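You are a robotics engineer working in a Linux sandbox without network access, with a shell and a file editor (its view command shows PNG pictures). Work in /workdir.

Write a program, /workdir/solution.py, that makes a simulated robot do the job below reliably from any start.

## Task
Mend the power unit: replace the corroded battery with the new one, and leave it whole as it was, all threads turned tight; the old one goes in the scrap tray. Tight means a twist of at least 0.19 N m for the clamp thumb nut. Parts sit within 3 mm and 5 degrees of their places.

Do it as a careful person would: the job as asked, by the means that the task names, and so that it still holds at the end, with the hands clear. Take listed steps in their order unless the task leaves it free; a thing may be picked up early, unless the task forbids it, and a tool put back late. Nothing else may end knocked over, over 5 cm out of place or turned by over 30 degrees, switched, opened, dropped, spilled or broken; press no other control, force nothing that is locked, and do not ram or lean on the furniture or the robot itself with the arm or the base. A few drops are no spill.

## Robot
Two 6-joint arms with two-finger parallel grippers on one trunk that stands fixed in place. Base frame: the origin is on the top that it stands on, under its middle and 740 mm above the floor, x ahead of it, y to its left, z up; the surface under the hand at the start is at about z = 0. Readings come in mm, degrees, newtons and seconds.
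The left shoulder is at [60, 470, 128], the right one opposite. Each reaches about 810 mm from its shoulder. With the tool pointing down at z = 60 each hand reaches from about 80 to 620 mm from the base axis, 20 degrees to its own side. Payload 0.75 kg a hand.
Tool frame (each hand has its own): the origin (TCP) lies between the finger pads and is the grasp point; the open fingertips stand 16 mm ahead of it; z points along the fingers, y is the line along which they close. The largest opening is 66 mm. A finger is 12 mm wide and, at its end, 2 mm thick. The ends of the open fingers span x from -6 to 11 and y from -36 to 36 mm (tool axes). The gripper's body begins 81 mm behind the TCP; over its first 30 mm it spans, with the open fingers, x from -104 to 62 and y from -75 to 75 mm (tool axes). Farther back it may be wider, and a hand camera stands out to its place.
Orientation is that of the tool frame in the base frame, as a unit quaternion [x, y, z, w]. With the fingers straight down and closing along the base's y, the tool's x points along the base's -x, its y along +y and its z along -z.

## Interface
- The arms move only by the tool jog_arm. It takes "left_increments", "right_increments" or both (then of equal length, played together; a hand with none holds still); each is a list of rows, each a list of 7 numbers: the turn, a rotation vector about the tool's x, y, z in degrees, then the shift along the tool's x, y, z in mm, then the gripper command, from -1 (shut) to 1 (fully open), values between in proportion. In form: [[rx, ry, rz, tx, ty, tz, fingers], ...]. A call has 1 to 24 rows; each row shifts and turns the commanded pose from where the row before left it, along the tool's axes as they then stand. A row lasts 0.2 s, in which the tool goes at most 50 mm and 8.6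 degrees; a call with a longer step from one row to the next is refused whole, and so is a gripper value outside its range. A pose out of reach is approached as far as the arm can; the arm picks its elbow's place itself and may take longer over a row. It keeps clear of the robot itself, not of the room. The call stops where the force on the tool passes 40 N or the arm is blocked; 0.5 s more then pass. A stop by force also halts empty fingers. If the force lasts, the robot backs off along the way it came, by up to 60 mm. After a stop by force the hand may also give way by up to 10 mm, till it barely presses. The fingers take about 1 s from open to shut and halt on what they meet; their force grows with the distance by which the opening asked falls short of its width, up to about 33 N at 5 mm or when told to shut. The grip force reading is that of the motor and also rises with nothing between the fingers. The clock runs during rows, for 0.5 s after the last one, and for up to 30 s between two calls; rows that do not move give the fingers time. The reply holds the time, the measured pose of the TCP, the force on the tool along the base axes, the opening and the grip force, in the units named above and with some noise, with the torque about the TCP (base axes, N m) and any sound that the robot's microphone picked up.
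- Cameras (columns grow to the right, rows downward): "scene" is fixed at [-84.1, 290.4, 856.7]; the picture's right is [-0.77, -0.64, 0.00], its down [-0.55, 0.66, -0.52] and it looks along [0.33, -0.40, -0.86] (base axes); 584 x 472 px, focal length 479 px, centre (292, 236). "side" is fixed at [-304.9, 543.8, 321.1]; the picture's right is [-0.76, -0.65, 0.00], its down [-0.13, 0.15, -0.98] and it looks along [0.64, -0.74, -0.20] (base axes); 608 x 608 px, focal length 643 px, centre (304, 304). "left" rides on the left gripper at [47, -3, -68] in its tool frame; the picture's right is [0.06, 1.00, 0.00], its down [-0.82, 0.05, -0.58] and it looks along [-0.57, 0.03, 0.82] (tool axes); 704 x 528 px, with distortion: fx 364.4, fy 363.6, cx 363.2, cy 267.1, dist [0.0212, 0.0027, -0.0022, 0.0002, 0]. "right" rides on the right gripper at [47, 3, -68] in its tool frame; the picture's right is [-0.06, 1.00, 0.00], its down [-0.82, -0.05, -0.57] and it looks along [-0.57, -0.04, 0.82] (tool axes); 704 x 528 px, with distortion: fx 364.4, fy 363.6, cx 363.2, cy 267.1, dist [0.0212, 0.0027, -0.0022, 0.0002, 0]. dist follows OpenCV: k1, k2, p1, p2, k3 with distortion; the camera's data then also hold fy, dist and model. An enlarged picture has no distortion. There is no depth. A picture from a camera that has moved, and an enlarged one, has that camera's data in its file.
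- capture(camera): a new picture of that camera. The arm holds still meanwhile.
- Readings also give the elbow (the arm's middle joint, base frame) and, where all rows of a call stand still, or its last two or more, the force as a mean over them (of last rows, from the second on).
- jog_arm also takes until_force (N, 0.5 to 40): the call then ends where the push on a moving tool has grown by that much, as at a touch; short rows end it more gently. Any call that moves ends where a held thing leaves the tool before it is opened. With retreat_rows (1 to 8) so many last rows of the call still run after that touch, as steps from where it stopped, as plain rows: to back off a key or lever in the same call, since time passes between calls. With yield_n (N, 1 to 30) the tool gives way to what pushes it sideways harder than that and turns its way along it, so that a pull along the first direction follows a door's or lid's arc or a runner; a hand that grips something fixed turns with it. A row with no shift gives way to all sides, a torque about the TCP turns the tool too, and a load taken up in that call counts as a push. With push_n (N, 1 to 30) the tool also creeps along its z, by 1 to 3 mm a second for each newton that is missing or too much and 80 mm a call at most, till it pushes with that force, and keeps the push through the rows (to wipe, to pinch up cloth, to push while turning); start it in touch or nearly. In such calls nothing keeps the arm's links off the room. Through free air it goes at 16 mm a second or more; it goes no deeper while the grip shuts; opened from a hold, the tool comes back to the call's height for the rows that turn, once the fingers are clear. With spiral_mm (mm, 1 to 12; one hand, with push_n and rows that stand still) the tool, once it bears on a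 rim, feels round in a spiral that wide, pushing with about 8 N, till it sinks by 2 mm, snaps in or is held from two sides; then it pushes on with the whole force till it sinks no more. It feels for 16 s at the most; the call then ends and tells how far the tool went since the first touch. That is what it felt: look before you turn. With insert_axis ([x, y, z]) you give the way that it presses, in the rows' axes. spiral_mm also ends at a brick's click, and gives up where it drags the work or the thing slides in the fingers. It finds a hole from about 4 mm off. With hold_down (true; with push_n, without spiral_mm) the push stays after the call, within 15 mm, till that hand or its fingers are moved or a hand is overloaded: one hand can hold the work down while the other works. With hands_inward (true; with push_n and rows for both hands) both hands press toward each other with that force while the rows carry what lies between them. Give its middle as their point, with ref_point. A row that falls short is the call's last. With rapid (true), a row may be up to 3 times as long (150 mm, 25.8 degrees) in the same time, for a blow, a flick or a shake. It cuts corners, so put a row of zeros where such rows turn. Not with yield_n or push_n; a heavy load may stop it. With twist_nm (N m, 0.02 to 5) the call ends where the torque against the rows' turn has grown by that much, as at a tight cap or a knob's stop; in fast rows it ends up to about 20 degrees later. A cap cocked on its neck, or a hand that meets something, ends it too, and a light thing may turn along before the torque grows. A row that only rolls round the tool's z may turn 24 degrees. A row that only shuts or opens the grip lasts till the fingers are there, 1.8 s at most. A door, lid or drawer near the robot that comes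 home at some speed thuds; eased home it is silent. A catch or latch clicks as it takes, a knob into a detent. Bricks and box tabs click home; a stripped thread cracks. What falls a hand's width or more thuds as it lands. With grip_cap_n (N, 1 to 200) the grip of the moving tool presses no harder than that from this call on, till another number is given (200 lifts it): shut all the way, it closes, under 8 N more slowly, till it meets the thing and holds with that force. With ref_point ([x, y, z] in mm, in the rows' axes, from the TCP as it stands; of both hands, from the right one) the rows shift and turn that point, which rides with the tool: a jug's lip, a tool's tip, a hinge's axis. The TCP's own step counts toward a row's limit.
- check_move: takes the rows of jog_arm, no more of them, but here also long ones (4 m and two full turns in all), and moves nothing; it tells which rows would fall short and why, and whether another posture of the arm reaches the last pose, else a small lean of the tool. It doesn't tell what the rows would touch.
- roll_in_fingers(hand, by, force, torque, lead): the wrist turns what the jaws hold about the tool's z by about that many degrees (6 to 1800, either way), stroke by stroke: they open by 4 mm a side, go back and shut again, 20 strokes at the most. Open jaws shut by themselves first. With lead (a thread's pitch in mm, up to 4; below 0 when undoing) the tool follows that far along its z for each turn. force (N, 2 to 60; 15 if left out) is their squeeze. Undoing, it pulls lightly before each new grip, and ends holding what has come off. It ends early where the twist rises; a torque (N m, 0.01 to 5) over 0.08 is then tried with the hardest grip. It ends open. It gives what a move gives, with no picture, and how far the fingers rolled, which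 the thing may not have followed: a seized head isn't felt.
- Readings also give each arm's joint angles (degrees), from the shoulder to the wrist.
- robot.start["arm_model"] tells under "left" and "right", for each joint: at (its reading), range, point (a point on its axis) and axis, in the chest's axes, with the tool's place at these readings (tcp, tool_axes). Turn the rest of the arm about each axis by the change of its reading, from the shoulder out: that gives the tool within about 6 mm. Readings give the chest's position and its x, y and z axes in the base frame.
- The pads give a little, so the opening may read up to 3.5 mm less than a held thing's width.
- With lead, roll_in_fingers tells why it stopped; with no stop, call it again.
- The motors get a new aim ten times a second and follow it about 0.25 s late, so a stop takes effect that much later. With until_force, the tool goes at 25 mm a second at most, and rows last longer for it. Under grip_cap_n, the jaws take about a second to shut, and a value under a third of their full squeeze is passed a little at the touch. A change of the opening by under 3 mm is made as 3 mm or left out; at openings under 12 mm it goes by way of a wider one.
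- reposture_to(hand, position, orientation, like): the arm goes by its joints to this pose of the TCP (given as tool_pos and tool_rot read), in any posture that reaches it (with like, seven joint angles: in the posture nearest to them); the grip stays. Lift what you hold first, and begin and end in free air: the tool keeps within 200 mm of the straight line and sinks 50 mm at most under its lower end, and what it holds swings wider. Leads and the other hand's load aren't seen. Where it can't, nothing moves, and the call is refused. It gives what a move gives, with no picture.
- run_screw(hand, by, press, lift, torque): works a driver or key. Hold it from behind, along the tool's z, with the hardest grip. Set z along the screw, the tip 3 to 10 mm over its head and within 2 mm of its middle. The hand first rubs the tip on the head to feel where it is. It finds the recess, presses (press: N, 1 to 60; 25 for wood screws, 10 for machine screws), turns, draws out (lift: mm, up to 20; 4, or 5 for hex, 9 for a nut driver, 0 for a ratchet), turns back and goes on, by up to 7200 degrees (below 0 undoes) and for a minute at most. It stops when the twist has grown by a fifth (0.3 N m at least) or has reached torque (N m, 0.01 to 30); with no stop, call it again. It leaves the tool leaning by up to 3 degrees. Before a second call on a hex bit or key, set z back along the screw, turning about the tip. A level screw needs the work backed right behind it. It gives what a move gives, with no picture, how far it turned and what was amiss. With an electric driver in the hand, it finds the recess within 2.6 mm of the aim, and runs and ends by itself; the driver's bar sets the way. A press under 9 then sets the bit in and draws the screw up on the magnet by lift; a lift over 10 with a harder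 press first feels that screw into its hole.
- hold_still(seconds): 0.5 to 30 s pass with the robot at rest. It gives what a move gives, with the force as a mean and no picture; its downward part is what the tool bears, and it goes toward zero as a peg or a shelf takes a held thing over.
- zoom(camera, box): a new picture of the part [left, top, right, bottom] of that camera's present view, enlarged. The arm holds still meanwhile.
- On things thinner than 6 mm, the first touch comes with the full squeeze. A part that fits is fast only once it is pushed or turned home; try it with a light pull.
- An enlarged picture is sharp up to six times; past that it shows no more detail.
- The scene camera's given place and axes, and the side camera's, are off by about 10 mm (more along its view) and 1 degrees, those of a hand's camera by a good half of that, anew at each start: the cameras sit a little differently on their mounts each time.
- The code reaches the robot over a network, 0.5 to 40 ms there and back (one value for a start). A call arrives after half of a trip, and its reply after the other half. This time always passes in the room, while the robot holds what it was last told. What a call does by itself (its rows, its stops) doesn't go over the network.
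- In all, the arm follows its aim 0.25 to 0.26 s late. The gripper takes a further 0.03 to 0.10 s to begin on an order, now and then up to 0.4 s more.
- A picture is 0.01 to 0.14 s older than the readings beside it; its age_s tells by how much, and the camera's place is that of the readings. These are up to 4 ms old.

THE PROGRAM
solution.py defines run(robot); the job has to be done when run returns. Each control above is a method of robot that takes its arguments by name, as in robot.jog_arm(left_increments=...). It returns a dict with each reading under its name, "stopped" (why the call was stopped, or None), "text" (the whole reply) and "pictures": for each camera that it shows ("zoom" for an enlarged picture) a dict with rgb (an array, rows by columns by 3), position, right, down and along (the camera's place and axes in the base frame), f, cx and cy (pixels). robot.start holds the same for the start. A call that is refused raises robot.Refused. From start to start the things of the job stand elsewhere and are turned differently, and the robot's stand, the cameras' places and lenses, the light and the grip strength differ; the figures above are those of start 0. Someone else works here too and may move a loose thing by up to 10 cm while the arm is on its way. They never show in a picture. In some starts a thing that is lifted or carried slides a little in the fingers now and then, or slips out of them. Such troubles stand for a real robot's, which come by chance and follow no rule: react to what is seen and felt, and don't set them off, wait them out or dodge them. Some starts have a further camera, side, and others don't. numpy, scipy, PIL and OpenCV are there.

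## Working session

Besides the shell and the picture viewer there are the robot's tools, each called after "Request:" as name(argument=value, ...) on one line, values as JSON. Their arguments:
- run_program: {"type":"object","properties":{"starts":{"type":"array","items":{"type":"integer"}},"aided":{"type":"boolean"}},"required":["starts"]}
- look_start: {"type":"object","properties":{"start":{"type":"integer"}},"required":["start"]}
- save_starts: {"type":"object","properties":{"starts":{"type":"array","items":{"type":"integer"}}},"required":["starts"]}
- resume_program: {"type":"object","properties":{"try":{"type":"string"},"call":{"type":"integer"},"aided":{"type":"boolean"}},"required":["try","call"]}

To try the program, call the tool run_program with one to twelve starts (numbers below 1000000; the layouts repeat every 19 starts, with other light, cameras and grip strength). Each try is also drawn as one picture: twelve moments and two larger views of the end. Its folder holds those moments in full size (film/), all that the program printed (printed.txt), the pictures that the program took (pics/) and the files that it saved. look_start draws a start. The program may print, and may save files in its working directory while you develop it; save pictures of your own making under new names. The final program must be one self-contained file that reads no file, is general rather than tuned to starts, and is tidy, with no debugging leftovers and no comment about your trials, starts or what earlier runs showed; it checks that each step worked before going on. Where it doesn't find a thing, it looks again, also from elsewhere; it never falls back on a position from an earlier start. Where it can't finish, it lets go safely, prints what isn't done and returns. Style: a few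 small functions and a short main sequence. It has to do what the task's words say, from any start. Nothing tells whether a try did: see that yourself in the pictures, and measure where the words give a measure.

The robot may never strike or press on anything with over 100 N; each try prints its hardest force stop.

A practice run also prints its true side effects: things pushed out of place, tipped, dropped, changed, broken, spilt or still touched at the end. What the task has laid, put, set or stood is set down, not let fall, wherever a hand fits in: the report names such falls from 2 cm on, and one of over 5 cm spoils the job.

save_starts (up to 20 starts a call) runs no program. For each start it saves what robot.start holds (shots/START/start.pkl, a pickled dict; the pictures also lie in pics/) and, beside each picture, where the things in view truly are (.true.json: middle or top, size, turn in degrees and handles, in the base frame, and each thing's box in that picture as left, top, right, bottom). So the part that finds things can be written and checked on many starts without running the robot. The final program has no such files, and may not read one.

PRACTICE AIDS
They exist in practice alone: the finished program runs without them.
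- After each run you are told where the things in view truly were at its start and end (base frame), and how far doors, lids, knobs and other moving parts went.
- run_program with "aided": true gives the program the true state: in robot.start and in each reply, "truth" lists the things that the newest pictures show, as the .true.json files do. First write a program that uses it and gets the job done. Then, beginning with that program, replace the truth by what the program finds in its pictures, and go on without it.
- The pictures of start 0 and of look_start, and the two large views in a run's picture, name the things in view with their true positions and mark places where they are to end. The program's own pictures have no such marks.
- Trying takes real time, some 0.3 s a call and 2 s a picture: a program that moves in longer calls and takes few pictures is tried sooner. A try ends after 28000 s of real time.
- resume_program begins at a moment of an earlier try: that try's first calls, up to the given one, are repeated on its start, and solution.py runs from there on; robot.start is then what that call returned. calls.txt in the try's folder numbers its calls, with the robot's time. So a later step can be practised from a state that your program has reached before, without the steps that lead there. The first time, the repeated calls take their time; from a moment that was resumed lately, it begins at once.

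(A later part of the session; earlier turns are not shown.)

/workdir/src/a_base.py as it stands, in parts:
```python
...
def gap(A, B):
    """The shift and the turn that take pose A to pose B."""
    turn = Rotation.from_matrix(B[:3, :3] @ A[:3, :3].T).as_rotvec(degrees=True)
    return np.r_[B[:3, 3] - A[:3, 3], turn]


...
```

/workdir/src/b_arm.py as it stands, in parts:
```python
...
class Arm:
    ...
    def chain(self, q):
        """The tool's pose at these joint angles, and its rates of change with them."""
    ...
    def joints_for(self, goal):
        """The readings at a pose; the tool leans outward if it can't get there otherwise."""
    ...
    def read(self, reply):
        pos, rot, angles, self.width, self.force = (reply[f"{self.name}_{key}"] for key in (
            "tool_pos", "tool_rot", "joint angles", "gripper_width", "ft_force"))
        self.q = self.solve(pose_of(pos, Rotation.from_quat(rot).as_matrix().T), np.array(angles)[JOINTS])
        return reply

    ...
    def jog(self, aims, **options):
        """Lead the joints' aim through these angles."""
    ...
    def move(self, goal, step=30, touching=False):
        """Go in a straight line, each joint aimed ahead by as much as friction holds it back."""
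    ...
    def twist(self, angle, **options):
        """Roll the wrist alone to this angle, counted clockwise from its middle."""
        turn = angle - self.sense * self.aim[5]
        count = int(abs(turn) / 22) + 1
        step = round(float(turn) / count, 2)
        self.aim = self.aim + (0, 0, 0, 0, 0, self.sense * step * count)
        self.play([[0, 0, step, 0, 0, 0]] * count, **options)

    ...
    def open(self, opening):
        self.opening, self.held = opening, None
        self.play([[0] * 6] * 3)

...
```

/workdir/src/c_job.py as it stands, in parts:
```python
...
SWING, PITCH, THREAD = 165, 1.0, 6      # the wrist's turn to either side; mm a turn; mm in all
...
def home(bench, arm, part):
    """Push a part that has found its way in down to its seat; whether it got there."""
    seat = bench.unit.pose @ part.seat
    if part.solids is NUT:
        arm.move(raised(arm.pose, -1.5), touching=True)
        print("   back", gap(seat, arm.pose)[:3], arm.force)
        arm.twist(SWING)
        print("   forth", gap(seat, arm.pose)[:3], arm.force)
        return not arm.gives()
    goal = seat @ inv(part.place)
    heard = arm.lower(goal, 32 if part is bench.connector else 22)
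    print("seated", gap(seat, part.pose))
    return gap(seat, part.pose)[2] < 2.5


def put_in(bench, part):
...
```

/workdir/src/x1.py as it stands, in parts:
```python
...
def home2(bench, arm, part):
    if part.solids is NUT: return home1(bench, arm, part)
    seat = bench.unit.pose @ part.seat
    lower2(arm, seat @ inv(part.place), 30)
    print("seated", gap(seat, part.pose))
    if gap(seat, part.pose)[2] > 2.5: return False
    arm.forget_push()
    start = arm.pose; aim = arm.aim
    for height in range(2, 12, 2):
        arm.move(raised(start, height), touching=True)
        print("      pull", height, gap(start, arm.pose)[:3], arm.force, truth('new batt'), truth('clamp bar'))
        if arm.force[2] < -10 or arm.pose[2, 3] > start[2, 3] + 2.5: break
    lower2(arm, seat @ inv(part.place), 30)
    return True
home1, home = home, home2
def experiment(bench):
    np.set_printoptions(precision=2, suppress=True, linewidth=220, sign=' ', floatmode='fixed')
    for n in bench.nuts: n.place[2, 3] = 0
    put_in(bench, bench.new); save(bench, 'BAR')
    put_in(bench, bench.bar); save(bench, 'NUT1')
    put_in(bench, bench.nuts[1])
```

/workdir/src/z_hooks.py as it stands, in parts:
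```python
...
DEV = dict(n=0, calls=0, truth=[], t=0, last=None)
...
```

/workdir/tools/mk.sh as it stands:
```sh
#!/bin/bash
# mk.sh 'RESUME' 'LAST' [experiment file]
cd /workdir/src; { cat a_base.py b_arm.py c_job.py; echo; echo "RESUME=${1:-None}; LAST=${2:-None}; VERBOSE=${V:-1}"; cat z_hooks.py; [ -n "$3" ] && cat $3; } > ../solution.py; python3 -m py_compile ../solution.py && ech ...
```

```bash
cd /workdir; cat runs/042_start0/printed.txt | cut -c1-220
```

```text
  L001 #298 new batte q0.61 d [-3.78  1.90  0.53  0.09 -0.17 -0.26] at [126.86 -69.34  -1.65  -0.24  -0.26  -0.58] [122 -67  28]y-90t0
   settle right 6 [-0.29  0.63  1.32  0.15 -0.07 -0.13]
  L002 #306 new batte q0.80 d [ 0.31 -1.58  0.89  0.07  0.02 -0.13] at [127.15 -70.92  -0.75  -0.17  -0.24  -0.72] [122 -67  28]y-90t0
   settle right 2 [ 0.14 -0.17 -2.43 -0.31  0.01  0.06]
   closed right 42.5 [  -0.46    0.00   45.07  127.28 -127.28   -0.00]
  L003 #312 new batte q0.57 d [-0.58  0.86 -0.35  0.69  0.05 -0.10] at [125.52 -77.21   0.95  -1.50   0.22  -0.79] [121 -73  29]y-90t2
  L004 #316 new batte q0.65 d [-0.04 -0.12  0.08 -0.09  0.13  0.02] at [218.40 -79.82  46.42   0.50   0.10  -0.40] [214 -78  75]y-90t0
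  L005 #316 power uni q0.83 d [-0.21 -1.00 -1.00 -0.19  0.29  0.00] at [217.59 -82.73  -1.33  -0.04   0.16  -0.44] [241 -50  39]y-90t0
   settle right 2 [ 0.14 -0.17 -1.97 -0.14 -0.00 -0.43]
  L006 #319 power uni q0.80 d [ 0.12  0.38  1.35  0.04 -0.09 -0.00] at [217.71 -82.35   0.02   0.00   0.06  -0.44] [241 -50  39]y-90t0
   settle right 5 [ 0.22 -0.07 -0.55 -0.16  0.10  0.03]
      dip [219.06 -82.48  69.03] [0.0, 0.0, -6.0]
      dip [219.47 -82.66  69.34] [-1.3, -3.2, -5.5]
      dip [219.47 -82.56  69.34] [-0.5, -3.3, -4.8]
      dip [219.47 -82.56  69.34] [0.0, 0.3, -4.1]
      dip [219.36 -82.66  68.45] [-1.4, -3.9, -5.6]
      dip [219.35 -82.64  67.33] [-1.0, -1.7, -5.0]
      dip [219.36 -82.75  65.79] [-0.8, -3.6, -4.8]
      dip [219.36 -82.75  65.59] [-1.5, -2.3, -3.9]
      dip [219.27 -82.88  64.03] [-1.6, -2.5, -4.5]
      dip [219.47 -82.87  63.01] [-1.0, -1.9, -4.5]
      dip [219.37 -83.19  61.68] [-0.8, -2.0, -3.9]
      dip [219.16 -83.07  60.47] [-1.4, -1.0, -3.2]
      dip [219.06 -82.78  60.24] [-0.2, -0.8, -3.2]
      dip [218.12 -82.86  56.61] [-1.7, -3.1, -5.2]
dipped False [-0.28 -0.52  4.23 -0.95  0.20 -0.15]
     low [-0.16  0.95  1.86 -0.30  0.06 -0.01] [2.4, 5.5, -6.4] [213 -79  38]y-90t0 [  64 -157    5]y-91t0
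     low [-0.17  0.84  1.48 -0.14  0.07 -0.09] [1.7, 4.2, -6.3] [213 -79  37]y-90t0 [  64 -157    5]y-91t0
     low [-0.10  0.86  1.01 -0.05 -0.01 -0.15] [2.6, 3.5, -5.5] [213 -80  37]y-90t0 [  64 -157    5]y-91t0
     low [ 0.10  0.73  0.30  0.03  0.07 -0.14] [-1.3, -1.7, -2.3] [213 -80  36]y-90t0 [  64 -157    5]y-91t0
     low [ 0.09  0.73  0.00  0.03  0.07 -0.14] [-0.9, -2.6, -2.1] [213 -80  36]y-90t0 [  64 -157    5]y-91t0
     low [-0.06  0.88 -1.35  0.04 -0.08 -0.12] [-1.2, -5.0, 6.5] [213 -80  35]y-90t0 [  64 -157    5]y-91t0
     low [-0.06  0.88 -1.45  0.04 -0.08 -0.12] [-2.4, -6.8, 9.3] [213 -80  35]y-90t0 [  64 -157    5]y-91t0
     low [-0.06  0.88 -1.45  0.04 -0.08 -0.12] [-2.6, -7.0, 16.6] [213 -80  35]y-90t0 [  64 -157    5]y-91t0
     low [-0.06  0.88 -1.45  0.04 -0.08 -0.12] [-2.0, -9.2, 18.8] [213 -80  35]y-90t0 [  64 -157    5]y-91t0
     low [-0.09  0.89 -1.50  0.28 -0.15 -0.10] [-3.6, -10.2, 20.9] [213 -80  35]y-90t0 [  64 -157    5]y-91t0
     low [-0.14  0.81 -1.51  0.61 -0.30 -0.08] [-2.9, -10.7, 21.7] [213 -80  35]y-90t0 [  64 -157    5]y-91t0
     low [-0.15  0.80 -1.50  0.77 -0.30 -0.07] [-3.3, -12.6, 24.3] [213 -80  35]y-90t0 [  64 -157    5]y-91t0
     low [-0.11  0.83 -1.51  1.10 -0.45 -0.05] [-5.7, -14.0, 26.5] [213 -80  35]y-90t0 [  64 -157    5]y-91t0
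seated [ 0.25  1.70 -1.49  1.10 -0.45 -0.05]
      pull 2 [-0.08 -0.05 -0.05] [-5.4, -9.5, 5.5] [213 -80  35]y-90t0 [  64 -157    5]y-91t0
      pull 4 [-0.08 -0.05 -0.05] [-4.0, -9.9, 4.2] [213 -80  35]y-90t0 [  64 -157    5]y-91t0
      pull 6 [-0.08 -0.05 -0.05] [-2.5, -8.2, -0.1] [213 -80  35]y-90t0 [  64 -157    5]y-91t0
      pull 8 [-0.08 -0.05 -0.05] [-1.4, -5.0, -3.8] [213 -80  35]y-90t0 [  64 -157    5]y-91t0
      pull 10 [-0.10 -0.00 -0.00] [-1.6, -5.2, -6.7] [213 -80  35]y-90t0 [  64 -157    5]y-91t0
     low [-0.09  0.84 -1.53  0.94 -0.45 -0.06] [-8.7, -17.2, 19.3] [213 -80  35]y-90t0 [  64 -157    5]y-91t0
     low [-0.18  0.95 -1.55  0.78 -0.46  0.10] [-9.9, -21.1, 22.0] [213 -79  35]y-90t0 [  64 -157    5]y-91t0
     low [-0.08  0.95 -1.55  0.78 -0.46  0.10] [-9.6, -19.9, 23.4] [213 -79  35]y-90t0 [  64 -157    5]y-91t0
  L007 #367 clamp bar q0.16 d [-4.02  2.57  1.14  0.27  0.04  0.17] at [  66.45 -158.53    0.93    0.06    0.09   -0.63] [  64 -157    5]y-91t0
Traceback (most recent call last):
  File "solution.py", line 1037, in run
    if 'experiment' in globals(): return experiment(bench)
                                         ~~~~~~~~~~^^^^^^^
  File "solution.py", line 1088, in experiment
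    put_in(bench, bench.bar); save(bench, 'NUT1')
    ~~~~~~^^^^^^^^^^^^^^^^^^
  File "solution.py", line 907, in put_in
    arm = pick_up(bench, part)
  File "solution.py", line 859, in pick_up
    reach_for(bench, arm, part, bench.unit.pose @ part.seat)
    ~~~~~~~~~^^^^^^^^^^^^^^^^^^^^^^^^^^^^^^^^^^^^^^^^^^^^^^^
  File "solution.py", line 740, in reach_for
    bench.look(arm.picture(), watched, NEARLY)
    ~~~~~~~~~~^^^^^^^^^^^^^^^^^^^^^^^^^^^^^^^^
  File "solution.py", line 996, in look
    try: return _look(s, picture, thing, doubt)
                ~~~~~^^^^^^^^^^^^^^^^^^^^^^^^^^
  File "solution.py", line 641, in look
    raise Trouble(f"the {thing.name} is not where it was thought to be")
<run_path>.Trouble: the clamp bar is not where it was thought to be
```

```bash
cd /workdir; cat > /tmp/lg.py <<'EOF'
import sys, pickle, numpy as np
def load(f):
    out = []
    with open(f, 'rb') as fh:
        while True:
            try: out.append(pickle.load(fh))
            except EOFError: return out
run, a, b = sys.argv[1], int(sys.argv[2]), int(sys.argv[3]); key = sys.argv[4] if len(sys.argv) > 4 else 'zzz'
for n, k, kw, r in load(f'/workdir/runs/{run}/log.pkl'):
    if a <= n <= b:
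        h = 'left' if 'left_increments' in kw or kw.get('hand') == 'left' else 'right'
        rows = kw.get(h + '_increments', [[0]*7])
        print(n, k[:3], h[0], r.get('time'), len(rows), np.round(np.sum(rows, 0)[:6], 1).tolist(), round(rows[-1][6], 2), '->', r[h + '_tool_pos'], 'w', r[h + '_gripper_width'], r[h + '_grasp_force'], 'F', r[h + '_ft_force'], 'T', r[h+'_torque'][2], (r['stopped'] or '')[:60], [(t['centre'], t['tilt']) for t in r.get('truth', []) if key in t['name']])
EOF
cp /tmp/lg.py tools/lg.py; python3 tools/lg.py 042_start0 355 367 'new'
```

```text
355 jog r 503.4 1 [-0.0, 0.0, -0.0, 0.1, 0.2, -2.0] -1.0 -> [216.5, -93.0, 52.1] w 42.5 33.1 F [-1.4, -5.0, -3.8] T 0.0  [([213.0, -80.0, 35.0], 0)]
356 jog r 504.2 1 [-0.0, 0.0, -0.0, 0.1, 0.2, -2.0] -1.0 -> [216.5, -93.0, 52.1] w 42.5 32.9 F [-1.6, -5.2, -6.7] T -0.05  [([213.0, -80.0, 35.0], 0)]
357 jog r 505.1 2 [-0.9, 2.7, 0.2, 2.8, -2.4, 23.9] -1.0 -> [216.6, -93.0, 52.1] w 42.5 33.5 F [-8.7, -17.2, 19.3] T -0.04  [([213.0, -80.0, 35.0], 0)]
358 jog r 506.2 3 [-0.2, -0.1, 0.1, -0.3, 0.4, 2.0] -1.0 -> [216.5, -92.9, 52.1] w 42.5 33.1 F [-9.9, -21.1, 22.0] T -0.06  [([213.0, -79.0, 35.0], 0)]
359 jog r 507.8 5 [0.0, 0.0, 0.0, -0.1, -0.2, 2.0] -1.0 -> [216.6, -92.9, 52.1] w 42.5 32.8 F [-9.6, -19.9, 23.4] T -0.05  [([213.0, -79.0, 35.0], 0)]
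360 jog r 508.5 1 [0.4, -0.8, -0.1, -0.6, 0.6, -5.8] -1.0 -> [216.5, -92.9, 52.1] w 42.5 32.8 F [-7.3, -17.3, 15.7] T -0.05  [([213.0, -79.0, 35.0], 0)]
361 jog r 509.8 3 [0.0, 0.0, 0.0, 0.0, 0.0, 0.0] 0.79 -> [218.4, -90.1, 43.1] w 58.8 0.1 F [-1.1, -4.0, 0.8] T -0.02  [([213.0, -79.0, 35.0], 0)]
362 jog r 511.4 5 [0.5, -1.7, -0.5, -3.8, 1.3, -38.6] 0.79 -> [218.9, -88.5, 63.2] w 58.8 0.0 F [-0.5, 0.2, -2.2] T -0.01  [([213.0, -79.0, 35.0], 0)]
363 jog r 513.3 3 [0.0, 0.0, 0.0, 0.0, 0.0, 0.0] 0.15 -> [216.5, -88.7, 64.1] w 42.5 32.7 F [-1.9, -0.8, -1.9] T 0.0  [([213.0, -80.0, 35.0], 0)]
364 jog r 514.4 3 [-0.3, 0.2, -0.6, 2.5, 6.7, -49.0] 0.15 -> [214.9, -91.1, 105.1] w 42.5 32.8 F [0.4, 0.6, -8.4] T -0.04  [([212.0, -82.0, 76.0], 1)]
365 jog r 516.4 7 [0.2, 0.7, 0.9, 152.0, 136.5, 13.7] 0.15 -> [66.4, -224.7, 118.9] w 42.5 32.2 F [-0.1, 3.6, -6.1] T 0.05  [([62.0, -212.0, 90.0], 3)]
366 jog r 517.3 2 [-0.3, 2.2, 0.6, 1.9, -1.8, 32.3] 0.15 -> [65.0, -229.0, 95.0] w 42.5 32.3 F [-0.1, -1.8, -3.8] T -0.02  [([61.0, -217.0, 66.0], 3)]
```

View /workdir/runs/042_start0/film.png

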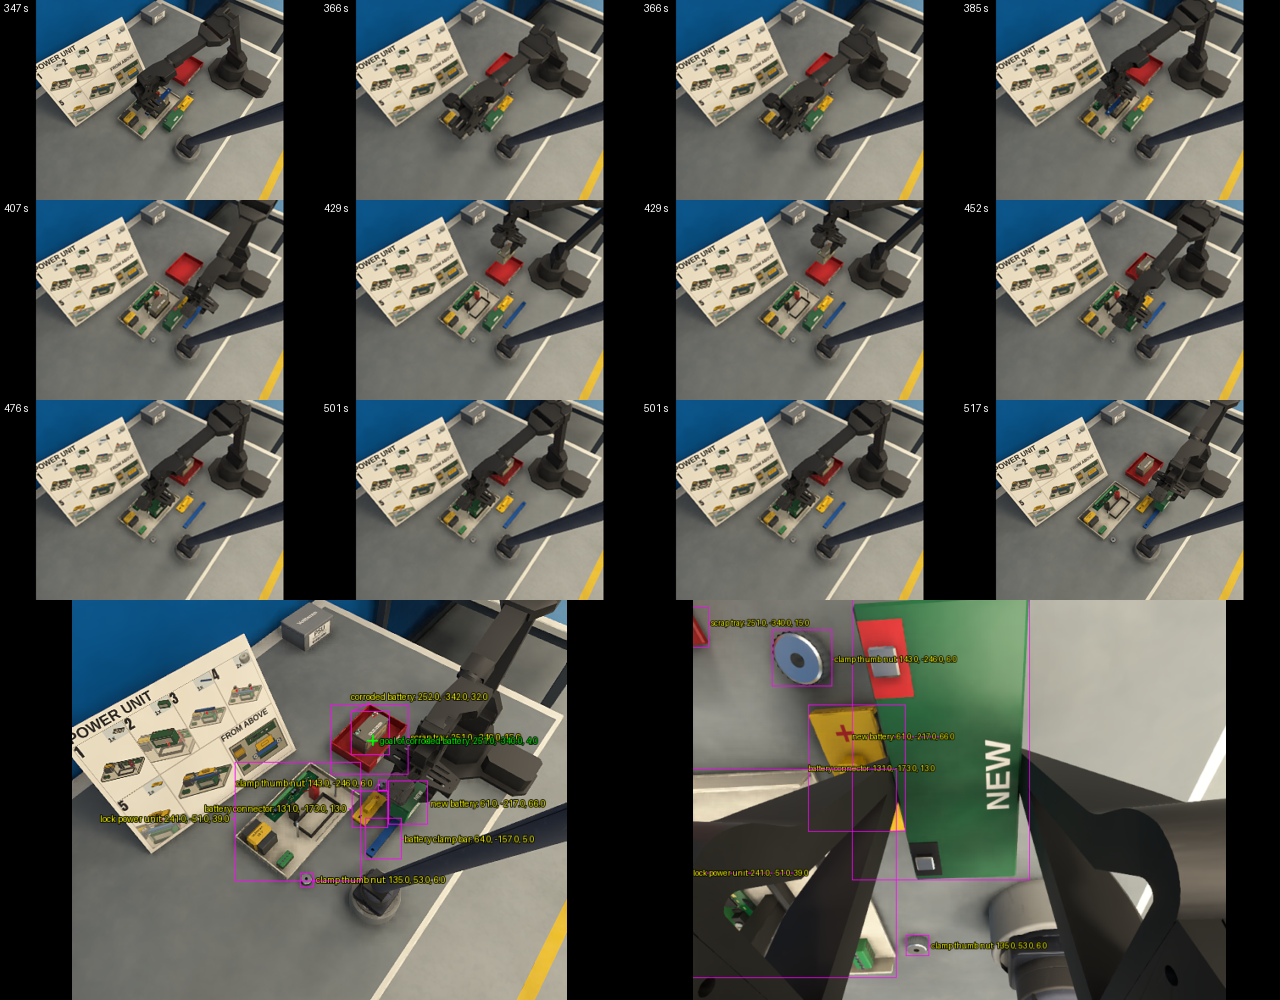

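```bash
cd /workdir; python3 - <<'EOF'
s = open('src/x1.py').read()
a = s.index("    if gap(seat, part.pose)[2] > 2.5: return False"); b = s.index("home1, home")
s = s[:a] + "    return gap(seat, part.pose)[2] < 2.5\n" + s[b:]
open('src/x1.py', 'w').write(s)
EOF
tools/mk.sh '("024_start0","NEW")' None x1.py
```

```text
built
```

Request:
resume_program(try="024_start0", call=294, aided=true)

```text
start 0: the program ran to its end; ended at 714 s after 230 calls; force stops 0; side effects: pu nut0 is still touched; picture: runs/043_start0/film.png
truly, at the start (base frame, mm): new battery middle [218.0, 176.0, 28.0], turned 94.0 degrees; battery clamp bar middle [213.0, -80.0, 64.0], turned -90.0 degrees; clamp thumb nut middle [213.0, -12.0, 75.0], turned -90.0 degrees; clamp thumb nut middle [213.0, -148.0, 75.0], turned -90.0 degrees; battery connector middle [242.0, -80.0, 72.0], turned -90.0 degrees; corroded battery middle [213.0, -80.0, 35.0], turned -90.0 degrees; scrap tray top [251.0, -340.0, 4.0], turned -90.0 degrees; lock power unit middle [241.0, -50.0, 39.0], turned -90.0 degrees; leaflet middle [501.0, -3.0, 133.0], turned -98.0 degrees; scrap tray middle [251.0, -340.0, 15.0], turned -90.0 degrees
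truly, at the end (base frame, mm): new battery middle [212.0, -79.0, 34.0], turned -90.0 degrees; battery clamp bar middle [212.0, -79.0, 66.0], turned -90.0 degrees; clamp thumb nut middle [212.0, -11.0, 75.0], turned 58.0 degrees; clamp thumb nut middle [143.0, -246.0, 6.0], turned -124.0 degrees; battery connector middle [131.0, -173.0, 13.0], turned -89.0 degrees; corroded battery middle [252.0, -342.0, 32.0], turned -90.0 degrees; scrap tray top [251.0, -340.0, 4.0], turned -90.0 degrees; lock power unit middle [240.0, -50.0, 39.0], turned -90.0 degrees; scrap tray middle [251.0, -340.0, 15.0], turned -90.0 degrees; leaflet middle [501.0, -3.0, 133.0], turned -98.0 degrees
0, 69.0], 0)]
-135  [  0.50   1.10  20.80] w 22.9 T 0.06 [(60.0, 70.0), (-124.0, 0.0)] [([59.0, 69.0], 0)]
-120  [  0.70   0.90  20.70] w 22.9 T 0.05 [(45.0, 70.0), (-124.0, 0.0)] [([59.0, 69.0], 0)]
-105  [  0.90   0.70  20.70] w 22.9 T 0.01 [(30.0, 69.0), (-124.0, 0.0)] [([59.0, 69.0], 0)]
-90   [  1.00   0.40  20.60] w 22.9 T 0.03 [(15.0, 69.0), (-124.0, 0.0)] [([59.0, 69.0], 0)]
-75   [  1.10   0.20  20.60] w 22.9 T 0.07 [(0.0, 69.0), (-124.0, 0.0)] [([59.0, 69.0], 0)]
-60   [ 1.10 -0.10 20.60] w 22.9 T 0.03 [(-14.0, 69.0), (-124.0, 0.0)] [([59.0, 69.0], 0)]
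-45   [ 1.00 -0.60 20.60] w 22.9 T 0.05 [(-29.0, 69.0), (-124.0, 0.0)] [([59.0, 69.0], 0)]
-30   [ 0.80 -0.80 20.60] w 22.9 T 0.03 [(-44.0, 69.0), (-124.0, 0.0)] [([59.0, 69.0], 0)]
-15   [ 0.60 -1.00 20.60] w 22.9 T 0.01 [(-59.0, 69.0), (-124.0, 0.0)] [([59.0, 69.0], 0)]
0     [ 0.40 -0.80 20.70] w 22.9 T 0.07 [(-74.0, 69.0), (-124.0, 0.0)] [([59.0, 69.0], 0)]
15    [ 0.10 -0.80 20.60] w 22.9 T 0.02 [(-88.0, 69.0), (-124.0, 0.0)] [([59.0, 69.0], 0)]
30    [-0.10 -0.70 20.70] w 22.9 T 0.04 [(-103.0, 69.0), (-124.0, 0.0)] [([59.0, 69.0], 0)]
45    [-0.20 -0.80 20.50] w 22.9 T 0.01 [(-118.0, 69.0), (-124.0, 0.0)] [([59.0, 69.0], 0)]
60    [-0.40 -0.60 20.50] w 22.9 T 0.02 [(-133.0, 69.0), (-124.0, 0.0)] [([59.0, 69.0], 0)]
75    [-0.50 -0.50 20.50] w 22.9 T 0.04 [(-148.0, 69.0), (-124.0, 0.0)] [([59.0, 69.0], 0)]
90    [-0.60 -0.30 20.50] w 22.9 T 0.03 [(-163.0, 69.0), (-124.0, 0.0)] [([59.0, 70.0], 0)]
105   [-0.90 -0.00 20.50] w 22.9 T 0.06 [(-178.0, 69.0), (-124.0, 0.0)] [([59.0, 71.0], 1)]
120   [-0.90  0.20 20.50] w 22.9 T 0.05 [(168.0, 69.0), (-124.0, 0.0)] [([58.0, 71.0], 1)]
135   [-0.80  0.50 20.50] w 22.9 T 0.05 [(152.0, 69.0), (-124.0, 0.0)] [([58.0, 72.0], 1)]
150   [-0.60  0.60 20.20] w 22.9 T 0.1 [(138.0, 69.0), (-124.0, 0.0)] [([58.0, 72.0], 1)]
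165   [-0.40  0.80 20.20] w 22.9 T 0.15 [(123.0, 69.0), (-124.0, 0.0)] [([58.0, 73.0], 2)]
shut  [  0.00   0.90  19.80] w 23.3 T -0.04 [(123.0, 69.0), (-124.0, 0.0)] [([58.0, 73.0], 2)]
-150  [  0.20   0.90  19.80] w 22.9 T 0.18 [(113.0, 69.0), (-124.0, 0.0)] [([58.0, 73.0], 2)]
-135  [  0.40   0.90  19.70] w 22.9 T 0.24 [(99.0, 69.0), (-124.0, 0.0)] [([58.0, 73.0], 2)]
-120  [  0.70   1.00  19.70] w 22.9 T 0.36 [(85.0, 69.0), (-124.0, 0.0)] [([58.0, 74.0], 2)]
-105  [  0.80   0.80  19.70] w 22.9 T 0.34 [(71.0, 69.0), (-124.0, 0.0)] [([58.0, 74.0], 2)]
-90   [  0.70   0.50  19.60] w 22.9 T 0.42 [(58.0, 69.0), (-124.0, 0.0)] [([57.0, 75.0], 3)]
```

```bash
cd /workdir; cat runs/043_start0/printed.txt | grep -v "dip \[" | cut -c1-200 | tail -n +14
```

```text
     low [ 0.03  1.12  2.04  0.03  0.07  0.03] [0.6, 1.4, -7.0] [213 -79  38]y-90t1 [  64 -157    5]y-91t0
     low [-0.09  1.16  2.29  0.04 -0.08  0.04] [-0.4, -1.0, -6.6] [213 -79  38]y-90t1 [  64 -157    5]y-91t0
     low [-0.11  1.26 -0.45 -0.20  0.00  0.06] [-2.5, -2.1, 0.7] [213 -79  35]y-90t1 [  64 -157    5]y-91t0
     low [-0.11  1.26 -0.55 -0.20  0.00  0.06] [-3.5, -6.5, 3.9] [213 -79  35]y-90t1 [  64 -157    5]y-91t0
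     low [-0.11  1.26 -0.55 -0.20  0.00  0.06] [-2.5, -6.3, 5.5] [213 -79  35]y-90t1 [  64 -157    5]y-91t0
     low [-0.00  0.96 -0.95 -0.20  0.01  0.06] [-3.0, -6.1, 14.9] [213 -80  35]y-90t0 [  64 -157    5]y-91t0
     low [-0.00  0.93 -0.97 -0.13  0.08  0.06] [-3.8, -7.6, 17.7] [213 -80  35]y-90t0 [  64 -157    5]y-91t0
     low [-0.00  0.93 -1.07 -0.13  0.08  0.06] [-4.8, -9.0, 22.1] [213 -80  35]y-90t0 [  64 -157    5]y-91t0
     low [-0.01  0.92 -1.05  0.03  0.09  0.07] [-4.9, -11.3, 23.4] [213 -80  35]y-90t0 [  64 -157    5]y-91t0
     low [-0.05  0.96 -1.18  0.20 -0.07  0.08] [-6.8, -11.2, 26.0] [213 -80  35]y-90t0 [  64 -157    5]y-91t0
     low [-0.20  0.96 -1.22  0.61 -0.14  0.10] [-6.7, -14.5, 25.4] [213 -80  35]y-90t0 [  64 -157    5]y-91t0
     low [-0.21  0.95 -1.20  0.77 -0.14  0.11] [-6.9, -15.0, 32.5] [213 -80  35]y-90t0 [  64 -157    5]y-91t0
seated [-0.10  1.57 -1.19  0.77 -0.14  0.11]
  L007 #359 clamp bar q0.99 d [ 2.57 -1.16 -0.87 -0.59 -0.10 -0.08] at [  73.00 -162.36   -1.07   -0.80   -0.05   -0.88] [  64 -157    5]y-91t0
   settle right 3 [ 0.28 -0.34 -1.76 -0.22  0.12 -0.24]
  L008 #364 clamp bar q0.96 d [-1.88  0.80  1.76  0.20  0.01  0.05] at [  71.12 -161.50    0.68   -0.61   -0.04   -0.83] [  64 -157    5]y-91t0
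   settle right 5 [-0.01  0.29 -0.32 -0.14  0.05 -0.17]
   closed right 16.6 [   0.59   -0.00   18.78  127.28 -127.28   -0.00]
  L009 #373 clamp bar q0.94 d [-0.49  0.48 -0.52 -0.37  0.09 -0.06] at [  71.45 -160.05   13.76   -1.14   -0.00   -1.19] [  64 -156   19]y-91t0
  L010 #376 clamp bar q0.82 d [ 0.05  0.39 -0.74  0.37 -0.00 -0.01] at [213.89 -81.80 101.26   0.31   0.25  -0.27] [209 -81 107]y-90t1
  L011 #376 power uni q0.84 d [ 1.43  0.62 -0.14  0.01  0.09 -0.05] at [219.31 -81.62  -0.04   0.10   0.20  -0.48] [241 -50  39]y-90t0
   settle right 3 [ 0.38 -0.12 -1.84 -0.19  0.03  0.03]
  L012 #380 power uni q0.86 d [-1.58 -0.67 -0.06 -0.02  0.07  0.01] at [217.72 -82.28  -0.10   0.08   0.27  -0.48] [241 -50  39]y-90t0
   settle right 9 [-0.21 -0.07  1.33  0.13 -0.09  0.10]
dipped True [-1.09 -1.54 17.24  0.04  0.07 -0.10]
     low [-0.77 -1.25 17.24  0.04  0.07 -0.10] [-3.3, -5.4, 3.7] [213 -80  35]y-90t0 [212 -83  82]y-90t0
     low [-0.28 -1.13 17.48  0.12 -0.01 -0.10] [-3.3, -6.7, 6.3] [213 -80  35]y-90t0 [213 -82  82]y-90t0
     low [-0.23 -1.10 17.39  0.53 -0.24 -0.07] [-0.1, -1.4, 18.1] [213 -80  35]y-90t0 [213 -82  82]y-90t0
     low [-0.45  0.14 10.78  0.23 -0.22 -0.01] [-0.1, 1.6, 2.9] [213 -80  35]y-90t0 [213 -81  76]y-90t0
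     low [-0.69  0.11  8.09  0.46 -0.13  0.03] [0.5, 3.3, 3.3] [213 -80  35]y-90t0 [213 -81  73]y-90t0
     low [-0.81  0.11  5.64  0.22 -0.04  0.04] [-1.5, 0.6, 1.4] [213 -80  35]y-90t0 [212 -81  70]y-90t0
     low [-0.33  0.61  2.80 -0.02  0.04  0.06] [-2.7, -1.3, 0.7] [213 -80  35]y-90t0 [213 -81  68]y-90t1
     low [-0.27  0.20  0.43  0.15  0.06 -0.23] [0.3, 1.8, 1.4] [213 -80  35]y-90t0 [213 -81  65]y-91t1
     low [-0.50  0.24 -0.52  0.16 -0.09 -0.13] [-0.4, 2.0, 1.4] [213 -80  35]y-90t0 [213 -81  64]y-91t0
     low [-0.50  0.24 -0.62  0.16 -0.09 -0.13] [-1.6, -1.4, 5.6] [213 -80  35]y-90t0 [213 -81  64]y-91t0
     low [-0.42  0.23 -1.00  0.32 -0.09 -0.20] [-0.7, 0.2, 11.7] [213 -80  35]y-90t0 [213 -81  64]y-91t0
     low [-0.62  0.23 -1.10  0.33 -0.09 -0.20] [-0.2, -0.9, 18.7] [213 -80  35]y-90t0 [213 -81  64]y-91t0
     low [-0.63  0.33 -1.10  0.33 -0.09 -0.20] [-1.3, -2.2, 19.8] [213 -80  35]y-90t0 [213 -81  64]y-91t0
     low [-0.56  0.64 -1.05  0.56 -0.17 -0.02] [-2.3, -4.2, 22.4] [213 -80  35]y-90t0 [213 -81  64]y-90t0
     low [-0.53  0.66 -1.12  1.14 -0.40  0.01] [-2.3, -4.6, 25.2] [213 -79  35]y-90t0 [213 -80  64]y-90t0
     low [-0.46  0.77 -1.17  1.38 -0.47  0.02] [-2.4, -5.4, 23.1] [213 -79  35]y-90t0 [213 -80  64]y-90t0
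     low [-0.20  1.18 -0.92  1.62 -0.55  0.03] [-3.6, -6.2, 26.9] [213 -79  35]y-90t0 [213 -80  64]y-90t0
     low [-0.24  1.32 -0.95  1.79 -0.71  0.13] [-3.6, -7.7, 25.0] [213 -79  35]y-90t0 [213 -80  64]y-90t0
     low [-0.16  1.58 -1.25  2.03 -0.63  0.05] [-4.0, -9.5, 27.3] [213 -79  35]y-90t0 [213 -80  64]y-90t0
     low [-0.20  1.71 -1.29  2.20 -0.78  0.06] [-4.9, -9.8, 30.1] [213 -79  35]y-90t0 [213 -79  64]y-90t0
seated [ 0.07  2.48 -1.27  2.20 -0.78  0.06]
  L013 #425 thumb nut q0.77 d [-1.25  1.50  0.00  0.00  0.00  0.00] at [137.99  48.80  -0.01   0.06  -0.21  89.26] [ 135   53    6]y145t0 [ 143 -246    6]y-124t0
   settle left 1 [-0.59 -0.31 -0.95  0.47  0.07  0.29]
  L014 #428 thumb nut q0.69 d [-0.75 -0.50  0.00  0.00  0.00  0.00] at [138.48  48.05  -0.01   0.06  -0.21  89.26] [ 135   53    6]y145t0 [ 143 -246    6]y-124t0
   settle left 5 [ 0.14  0.75  0.06  0.24 -0.02  0.09]
   closed left 22.9 [   0.00    0.00   23.34 -127.28 -127.28    0.00]
  L015 #441 thumb nut q0.52 d [ 1.00  0.50  0.00  0.00  0.00 -0.00] at [137.09  47.54  13.02  -0.45   0.36  89.05] [ 133   52   19]y144t0 [ 143 -246    6]y-124t0
  L016 #444 thumb nut q0.43 d [ 1.25  0.50 -0.00  0.00 -0.00  0.00] at [216.39 -14.48 109.45  -0.53   0.44  -0.06] [211 -13 115]y55t0 [ 143 -246    6]y-124t0
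  L017 #444 power uni q0.77 d [ 0.62 -0.22  0.47 -0.19 -0.19  0.04] at [218.34 -82.50   0.37  -0.10   0.08  -0.43] [241 -50  39]y-90t0
   settle left 2 [-0.05 -0.65  0.13 -0.17  0.22 -0.29]
  L018 #447 power uni q0.80 d [ 0.29  0.48 -0.42 -0.06 -0.08  0.18] at [218.64 -82.03  -0.06  -0.16  -0.00  -0.25] [241 -50  39]y-90t0
   settle left 12 [-0.12  0.22  0.59  0.06  0.06 -0.06]
dipped True [-0.39  0.18  8.20  0.01 -0.09 -0.27]
   back [-0.42  0.24 31.54] [0.2, 0.3, 8.7]
   forth [  0.20   0.02  28.95] [-1.8, 3.4, 3.5]
      pull 2 [ 0.01  0.02 -0.03] [-1.9, 6.8, -1.7]
      pull 4 [-0.00  0.01  0.09] [-1.5, 3.7, -6.4]
      pull 6 [-0.35  0.40  0.14] [-0.9, 2.0, -17.6]
first [  0.10   0.40  29.00] w 22.9 T 0.04 [(-94.0, 74.0), (-124.0, 0.0)] [([59.0, 69.0], 0)]
   stroke 1 [218.65 -13.63  92.40] 22.9 0.486686246932436 [-0.6, 2.2, -0.6] [-0.09, -0.09, 0.03]
stroke [-0.30  0.20 23.60] w 22.9 T 0.03 [(-59.0, 73.0), (-124.0, 0.0)] [([59.0, 69.0], 0)]
   stroke 1 [218.76 -13.64  90.99] 22.9 0.3310735185554279 [0.3, -3.4, 1.6] [0.06, -0.14, 0.02]
stroke [-0.20  0.20 22.20] w 22.9 T 0.02 [(-24.0, 72.0), (-124.0, 0.0)] [([59.0, 69.0], 0)]
   stroke 1 [218.56 -13.26  89.18] 22.9 0.6632456856661975 [0.1, 0.2, 0.2] [-0.06, -0.11, 0.0]
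stroke [-0.40  0.60 20.40] w 22.9 T 0.0 [(13.0, 71.0), (-124.0, 0.0)] [([59.0, 69.0], 0)]
   stroke 1 [218.32 -13.16  89.73] 22.9 0.506064652764735 [-1.0, 4.1, -0.2] [-0.09, -0.2, 0.02]
stroke [-0.60  0.70 21.00] w 22.9 T 0.02 [(50.0, 71.0), (-124.0, 0.0)] [([59.0, 69.0], 0)]
   stroke 1 [218.44 -13.24  89.10] 22.9 0.857435888691839 [0.0, 0.5, -0.3] [-0.02, -0.14, 0.03]
stroke [-0.50  0.60 20.40] w 22.9 T 0.03 [(87.0, 70.0), (-124.0, 0.0)] [([59.0, 69.0], 0)]
shut  [-0.10  1.00 20.90] w 22.9 T -0.05 [(88.0, 70.0), (-124.0, 0.0)] [([59.0, 69.0], 0)]
-150  [  0.20   1.10  20.90] w 22.9 T 0.03 [(74.0, 70.0), (-124.0, 0.0)] [([59.0, 69.0], 0)]
-135  [  0.50   1.10  20.80] w 22.9 T 0.06 [(60.0, 70.0), (-124.0, 0.0)] [([59.0, 69.0], 0)]
-120  [  0.70   0.90  20.70] w 22.9 T 0.05 [(45.0, 70.0), (-124.0, 0.0)] [([59.0, 69.0], 0)]
-105  [  0.90   0.70  20.70] w 22.9 T 0.01 [(30.0, 69.0), (-124.0, 0.0)] [([59.0, 69.0], 0)]
-90   [  1.00   0.40  20.60] w 22.9 T 0.03 [(15.0, 69.0), (-124.0, 0.0)] [([59.0, 69.0], 0)]
-75   [  1.10   0.20  20.60] w 22.9 T 0.07 [(0.0, 69.0), (-124.0, 0.0)] [([59.0, 69.0], 0)]
-60   [ 1.10 -0.10 20.60] w 22.9 T 0.03 [(-14.0, 69.0), (-124.0, 0.0)] [([59.0, 69.0], 0)]
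-45   [ 1.00 -0.60 20.60] w 22.9 T 0.05 [(-29.0, 69.0), (-124.0, 0.0)] [([59.0, 69.0], 0)]
-30   [ 0.80 -0.80 20.60] w 22.9 T 0.03 [(-44.0, 69.0), (-124.0, 0.0)] [([59.0, 69.0], 0)]
-15   [ 0.60 -1.00 20.60] w 22.9 T 0.01 [(-59.0, 69.0), (-124.0, 0.0)] [([59.0, 69.0], 0)]
0     [ 0.40 -0.80 20.70] w 22.9 T 0.07 [(-74.0, 69.0), (-124.0, 0.0)] [([59.0, 69.0], 0)]
15    [ 0.10 -0.80 20.60] w 22.9 T 0.02 [(-88.0, 69.0), (-124.0, 0.0)] [([59.0, 69.0], 0)]
30    [-0.10 -0.70 20.70] w 22.9 T 0.04 [(-103.0, 69.0), (-124.0, 0.0)] [([59.0, 69.0], 0)]
45    [-0.20 -0.80 20.50] w 22.9 T 0.01 [(-118.0, 69.0), (-124.0, 0.0)] [([59.0, 69.0], 0)]
60    [-0.40 -0.60 20.50] w 22.9 T 0.02 [(-133.0, 69.0), (-124.0, 0.0)] [([59.0, 69.0], 0)]
75    [-0.50 -0.50 20.50] w 22.9 T 0.04 [(-148.0, 69.0), (-124.0, 0.0)] [([59.0, 69.0], 0)]
90    [-0.60 -0.30 20.50] w 22.9 T 0.03 [(-163.0, 69.0), (-124.0, 0.0)] [([59.0, 70.0], 0)]
105   [-0.90 -0.00 20.50] w 22.9 T 0.06 [(-178.0, 69.0), (-124.0, 0.0)] [([59.0, 71.0], 1)]
120   [-0.90  0.20 20.50] w 22.9 T 0.05 [(168.0, 69.0), (-124.0, 0.0)] [([58.0, 71.0], 1)]
135   [-0.80  0.50 20.50] w 22.9 T 0.05 [(152.0, 69.0), (-124.0, 0.0)] [([58.0, 72.0], 1)]
150   [-0.60  0.60 20.20] w 22.9 T 0.1 [(138.0, 69.0), (-124.0, 0.0)] [([58.0, 72.0], 1)]
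165   [-0.40  0.80 20.20] w 22.9 T 0.15 [(123.0, 69.0), (-124.0, 0.0)] [([58.0, 73.0], 2)]
shut  [  0.00   0.90  19.80] w 23.3 T -0.04 [(123.0, 69.0), (-124.0, 0.0)] [([58.0, 73.0], 2)]
-150  [  0.20   0.90  19.80] w 22.9 T 0.18 [(113.0, 69.0), (-124.0, 0.0)] [([58.0, 73.0], 2)]
-135  [  0.40   0.90  19.70] w 22.9 T 0.24 [(99.0, 69.0), (-124.0, 0.0)] [([58.0, 73.0], 2)]
-120  [  0.70   1.00  19.70] w 22.9 T 0.36 [(85.0, 69.0), (-124.0, 0.0)] [([58.0, 74.0], 2)]
-105  [  0.80   0.80  19.70] w 22.9 T 0.34 [(71.0, 69.0), (-124.0, 0.0)] [([58.0, 74.0], 2)]
-90   [  0.70   0.50  19.60] w 22.9 T 0.42 [(58.0, 69.0), (-124.0, 0.0)] [([57.0, 75.0], 3)]
```

```bash
cd /workdir; python3 - <<'EOF'
s = open('src/x1.py').read()
a = s.index("    put_in(bench, bench.new)")
s = s[:a] + "    put_in(bench, bench.nuts[1])\n"
open('src/x1.py', 'w').write(s)
EOF
tools/mk.sh '("024_start0","bar")' None x1.py
```

```text
built
```

Request:
resume_program(try="024_start0", call=237, aided=true)

```text
start 0: the program ran to its end; ended at 470 s after 65 calls; force stops 0; side effects: pu nut0 is still touched; picture: runs/044_start0/film.png
truly, at the start (base frame, mm): new battery middle [218.0, 176.0, 28.0], turned 94.0 degrees; battery clamp bar middle [213.0, -80.0, 64.0], turned -90.0 degrees; clamp thumb nut middle [213.0, -12.0, 75.0], turned -90.0 degrees; clamp thumb nut middle [213.0, -148.0, 75.0], turned -90.0 degrees; battery connector middle [242.0, -80.0, 72.0], turned -90.0 degrees; corroded battery middle [213.0, -80.0, 35.0], turned -90.0 degrees; scrap tray top [251.0, -340.0, 4.0], turned -90.0 degrees; lock power unit middle [241.0, -50.0, 39.0], turned -90.0 degrees; leaflet middle [501.0, -3.0, 133.0], turned -98.0 degrees; scrap tray middle [251.0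, -340.0, 15.0], turned -90.0 degrees
truly, at the end (base frame, mm): new battery middle [122.0, -67.0, 28.0], turned -90.0 degrees; battery clamp bar middle [211.0, -69.0, 64.0], turned -93.0 degrees; clamp thumb nut middle [213.0, -1.0, 78.0], turned 179.0 degrees; clamp thumb nut middle [143.0, -246.0, 6.0], turned -124.0 degrees; battery connector middle [131.0, -173.0, 13.0], turned -89.0 degrees; corroded battery middle [210.0, -69.0, 35.0], turned -93.0 degrees; scrap tray top [251.0, -340.0, 4.0], turned -90.0 degrees; lock power unit middle [239.0, -40.0, 39.0], turned -93.0 degrees; scrap tray middle [251.0, -340.0, 15.0], turned -90.0 degrees; leaflet middle [501.0, -3.0, 133.0], turned -98.0 degrees
   settle left 7 [ 0.62  0.53  0.92  0.11 -0.05 -0.16]
  L002 #252 thumb nut q0.70 d [-0.25 -0.75 -0.00  0.00  0.00  0.00] at [138.73  48.04  -0.01   0.06  -0.21  89.26] [ 135   53    6]y145t0 [ 143 -246    6]y-124t0
   settle left 2 [ 0.03  0.54 -1.76  0.24 -0.02 -0.01]
   closed left 22.9 [   0.00    0.00   17.96 -127.28 -127.28    0.00]
  L003 #262 thumb nut q0.45 d [ 1.00  1.50  0.00 -0.00  0.00  0.00] at [137.02  50.70   5.77   1.09  -0.58  88.81] [ 133   55   12]y144t1 [ 143 -246    6]y-124t0
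  L004 #265 thumb nut q0.36 d [ 1.25  1.25  0.00 -0.00 -0.00 -0.00] at [217.67 -14.00 109.07  -0.39   0.06  -0.10] [212 -13 115]y55t1 [ 143 -246    6]y-124t0
  L005 #265 power uni q0.77 d [ 2.42 -0.22  0.51 -0.16 -0.08  0.19] at [218.77 -82.49   0.32  -0.18  -0.07  -0.35] [241 -50  39]y-90t0
   settle left 5 [-0.72  0.25 -1.04  0.36 -0.04  0.02]
  L006 #271 power uni q0.74 d [ 0.14 -0.07  0.14 -0.02  0.06  0.05] at [218.91 -82.57   0.46  -0.19  -0.01  -0.30] [241 -50  39]y-90t0
   settle left 2 [-0.28  0.14 -0.56  0.08 -0.09 -0.05]
      dip [219.78 -14.01  98.86] [-0.8, 4.0, -0.6]
      dip [219.78 -14.01  98.76] [-0.9, 2.3, -0.3]
      dip [220.00 -14.51  98.57] [-0.1, -0.3, 2.3]
      dip [219.87 -13.65  94.69] [-1.1, 4.4, -0.5]
      dip [219.77 -13.57  94.50] [-0.5, -0.7, 1.3]
      dip [219.61 -14.17  93.29] [0.0, -1.5, 8.1]
dipped True [ 0.30 -0.02  6.11 -0.41  0.14 -0.02]
   back [  0.35   0.25  24.06] [-0.3, -1.1, 13.2]
   forth [  0.37   0.12  22.87] [-0.2, 2.1, 3.7]
      pull 2 [-0.11 -0.01  0.02] [-1.0, 3.8, -0.7]
      pull 4 [-0.21 -0.01  0.02] [2.2, -4.5, -9.7]
      pull 6 [-0.20  0.01  0.09] [0.7, -0.4, -17.1]
first [  0.40   0.10  22.90] w 22.9 T 0.06 [(-92.0, 74.0), (-124.0, 0.0)] [([59.0, 69.0], 0)]
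   stroke 1 [219.34 -13.95  86.32] 22.9 0.8176782949305448 [-1.6, 4.0, -0.4] [-0.1, -0.01, 0.07]
stroke [  0.10   0.40  17.10] w 22.9 T 0.07 [(-57.0, 73.0), (-124.0, 0.0)] [([59.0, 69.0], 0)]
   stroke 1 [219.27 -14.07  84.21] 22.9 0.9477146723534418 [1.2, -2.0, 0.7] [0.08, -0.04, 0.1]
stroke [-0.00  0.30 15.00] w 22.9 T 0.1 [(-21.0, 72.0), (-124.0, 0.0)] [([58.0, 71.0], 1)]
   stroke 1 [219.11 -13.39  84.17] 22.9 0.8800013834996605 [-0.6, -1.8, 1.2] [0.2, -0.07, 0.06]
stroke [-0.20  0.90 14.90] w 22.9 T 0.06 [(16.0, 71.0), (-124.0, 0.0)] [([58.0, 73.0], 2)]
   stroke 1 [207.62 -18.33  86.37] 0.0 0.7488243685174041 [-6.1, -2.1, 2.9] [-0.07, -0.06, 0.07]
stroke [-11.60  -4.00  17.10] w 0.0 T 0.07 [(179.0, 72.0), (-124.0, 0.0)] [([59.0, 69.0], 0)]
```

```bash
cd /workdir; cat runs/044_start0/printed.txt | grep -v "dip \[" | grep -v "   stroke" | cut -c1-160 | head -30
```

```text
  L001 #243 thumb nut q0.80 d [-1.75  1.50  0.00  0.00  0.00  0.00] at [137.98  48.30  -0.01   0.06  -0.21  89.26] [ 135   53    6]y145t0 [ 143 -246    6]y-124t
   settle left 7 [ 0.62  0.53  0.92  0.11 -0.05 -0.16]
  L002 #252 thumb nut q0.70 d [-0.25 -0.75 -0.00  0.00  0.00  0.00] at [138.73  48.04  -0.01   0.06  -0.21  89.26] [ 135   53    6]y145t0 [ 143 -246    6]y-124t
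   settle left 2 [ 0.03  0.54 -1.76  0.24 -0.02 -0.01]
   closed left 22.9 [   0.00    0.00   17.96 -127.28 -127.28    0.00]
  L003 #262 thumb nut q0.45 d [ 1.00  1.50  0.00 -0.00  0.00  0.00] at [137.02  50.70   5.77   1.09  -0.58  88.81] [ 133   55   12]y144t1 [ 143 -246    6]y-124t
  L004 #265 thumb nut q0.36 d [ 1.25  1.25  0.00 -0.00 -0.00 -0.00] at [217.67 -14.00 109.07  -0.39   0.06  -0.10] [212 -13 115]y55t1 [ 143 -246    6]y-124t0
  L005 #265 power uni q0.77 d [ 2.42 -0.22  0.51 -0.16 -0.08  0.19] at [218.77 -82.49   0.32  -0.18  -0.07  -0.35] [241 -50  39]y-90t0
   settle left 5 [-0.72  0.25 -1.04  0.36 -0.04  0.02]
  L006 #271 power uni q0.74 d [ 0.14 -0.07  0.14 -0.02  0.06  0.05] at [218.91 -82.57   0.46  -0.19  -0.01  -0.30] [241 -50  39]y-90t0
   settle left 2 [-0.28  0.14 -0.56  0.08 -0.09 -0.05]
dipped True [ 0.30 -0.02  6.11 -0.41  0.14 -0.02]
   back [  0.35   0.25  24.06] [-0.3, -1.1, 13.2]
   forth [  0.37   0.12  22.87] [-0.2, 2.1, 3.7]
      pull 2 [-0.11 -0.01  0.02] [-1.0, 3.8, -0.7]
      pull 4 [-0.21 -0.01  0.02] [2.2, -4.5, -9.7]
      pull 6 [-0.20  0.01  0.09] [0.7, -0.4, -17.1]
first [  0.40   0.10  22.90] w 22.9 T 0.06 [(-92.0, 74.0), (-124.0, 0.0)] [([59.0, 69.0], 0)]
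stroke [  0.10   0.40  17.10] w 22.9 T 0.07 [(-57.0, 73.0), (-124.0, 0.0)] [([59.0, 69.0], 0)]
stroke [-0.00  0.30 15.00] w 22.9 T 0.1 [(-21.0, 72.0), (-124.0, 0.0)] [([58.0, 71.0], 1)]
stroke [-0.20  0.90 14.90] w 22.9 T 0.06 [(16.0, 71.0), (-124.0, 0.0)] [([58.0, 73.0], 2)]
stroke [-11.60  -4.00  17.10] w 0.0 T 0.07 [(179.0, 72.0), (-124.0, 0.0)] [([59.0, 69.0], 0)]
```

```bash
cd /workdir; cat > src/x1.py <<'EOF'
def say(bench, arm, nut, tag):
    rep = DEV['reply']; seat = bench.unit.pose @ nut.seat
    print('%-5s' % tag, DEV['calls'], gap(seat, arm.pose)[:3].round(1), 'w', arm.width, 'T', rep[arm.name + '_torque'][2], [(t['yaw'], t['foot_top_z'][0]) for t in DEV['truth'] if 'nut' in t['name']], [(t['foot_top_z'], t['tilt']) for t in DEV['truth'] if 'bar' in t['name']])
def relax(arm):
    arm.jog([np.r_[arm.q[:5], arm.aim[5]]])
def regrip(arm, joints, angle):
    arm.open(34)
    arm.twist(angle)
    goal = arm.chain(np.r_[joints[:5], arm.q[5]] + arm.offset)[0]
    for count in range(6):
        if norm(gap(arm.pose, goal)[:3]) < (1.3 if count else 1.8): break
        arm.move(goal, step=3)
        print('      fix', gap(goal, arm.pose)[:3])
    if count: relax(arm)
    arm.open(0)
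def screw_on(bench, arm, nut):
    seat = bench.unit.pose @ nut.seat
    say(bench, arm, nut, 'first')
    relax(arm)
    T = arm.pose; T[2, 3] = seat[2, 3] + 21; joints = arm.joints_for(T)
    nut.carrier, nut.place = bench.unit, nut.seat
    for count in range(1, 6):
        regrip(arm, joints, -SWING); say(bench, arm, nut, 'shut'); arm.twist(SWING); say(bench, arm, nut, 'stroke')
        if arm.width < 10: return
    for k in range(2):
        regrip(arm, joints, -SWING); say(bench, arm, nut, 'shut')
        for a in range(-135, 166, 15):
            arm.twist(a); say(bench, arm, nut, '%.0f' % a)
            if norm(gap(seat, arm.pose)[:2]) > 5 or DEV['reply'][arm.name + '_torque'][2] > 0.38 or any(t['tilt'] > 0 for t in DEV['truth'] if 'bar' in t['name']): return
def experiment(bench):
    np.set_printoptions(precision=2, suppress=True, linewidth=220, sign=' ', floatmode='fixed')
    for n in bench.nuts: n.place[2, 3] = 0
    put_in(bench, bench.nuts[1])
EOF
tools/mk.sh '("024_start0","bar")' None x1.py
```

```text
built
```

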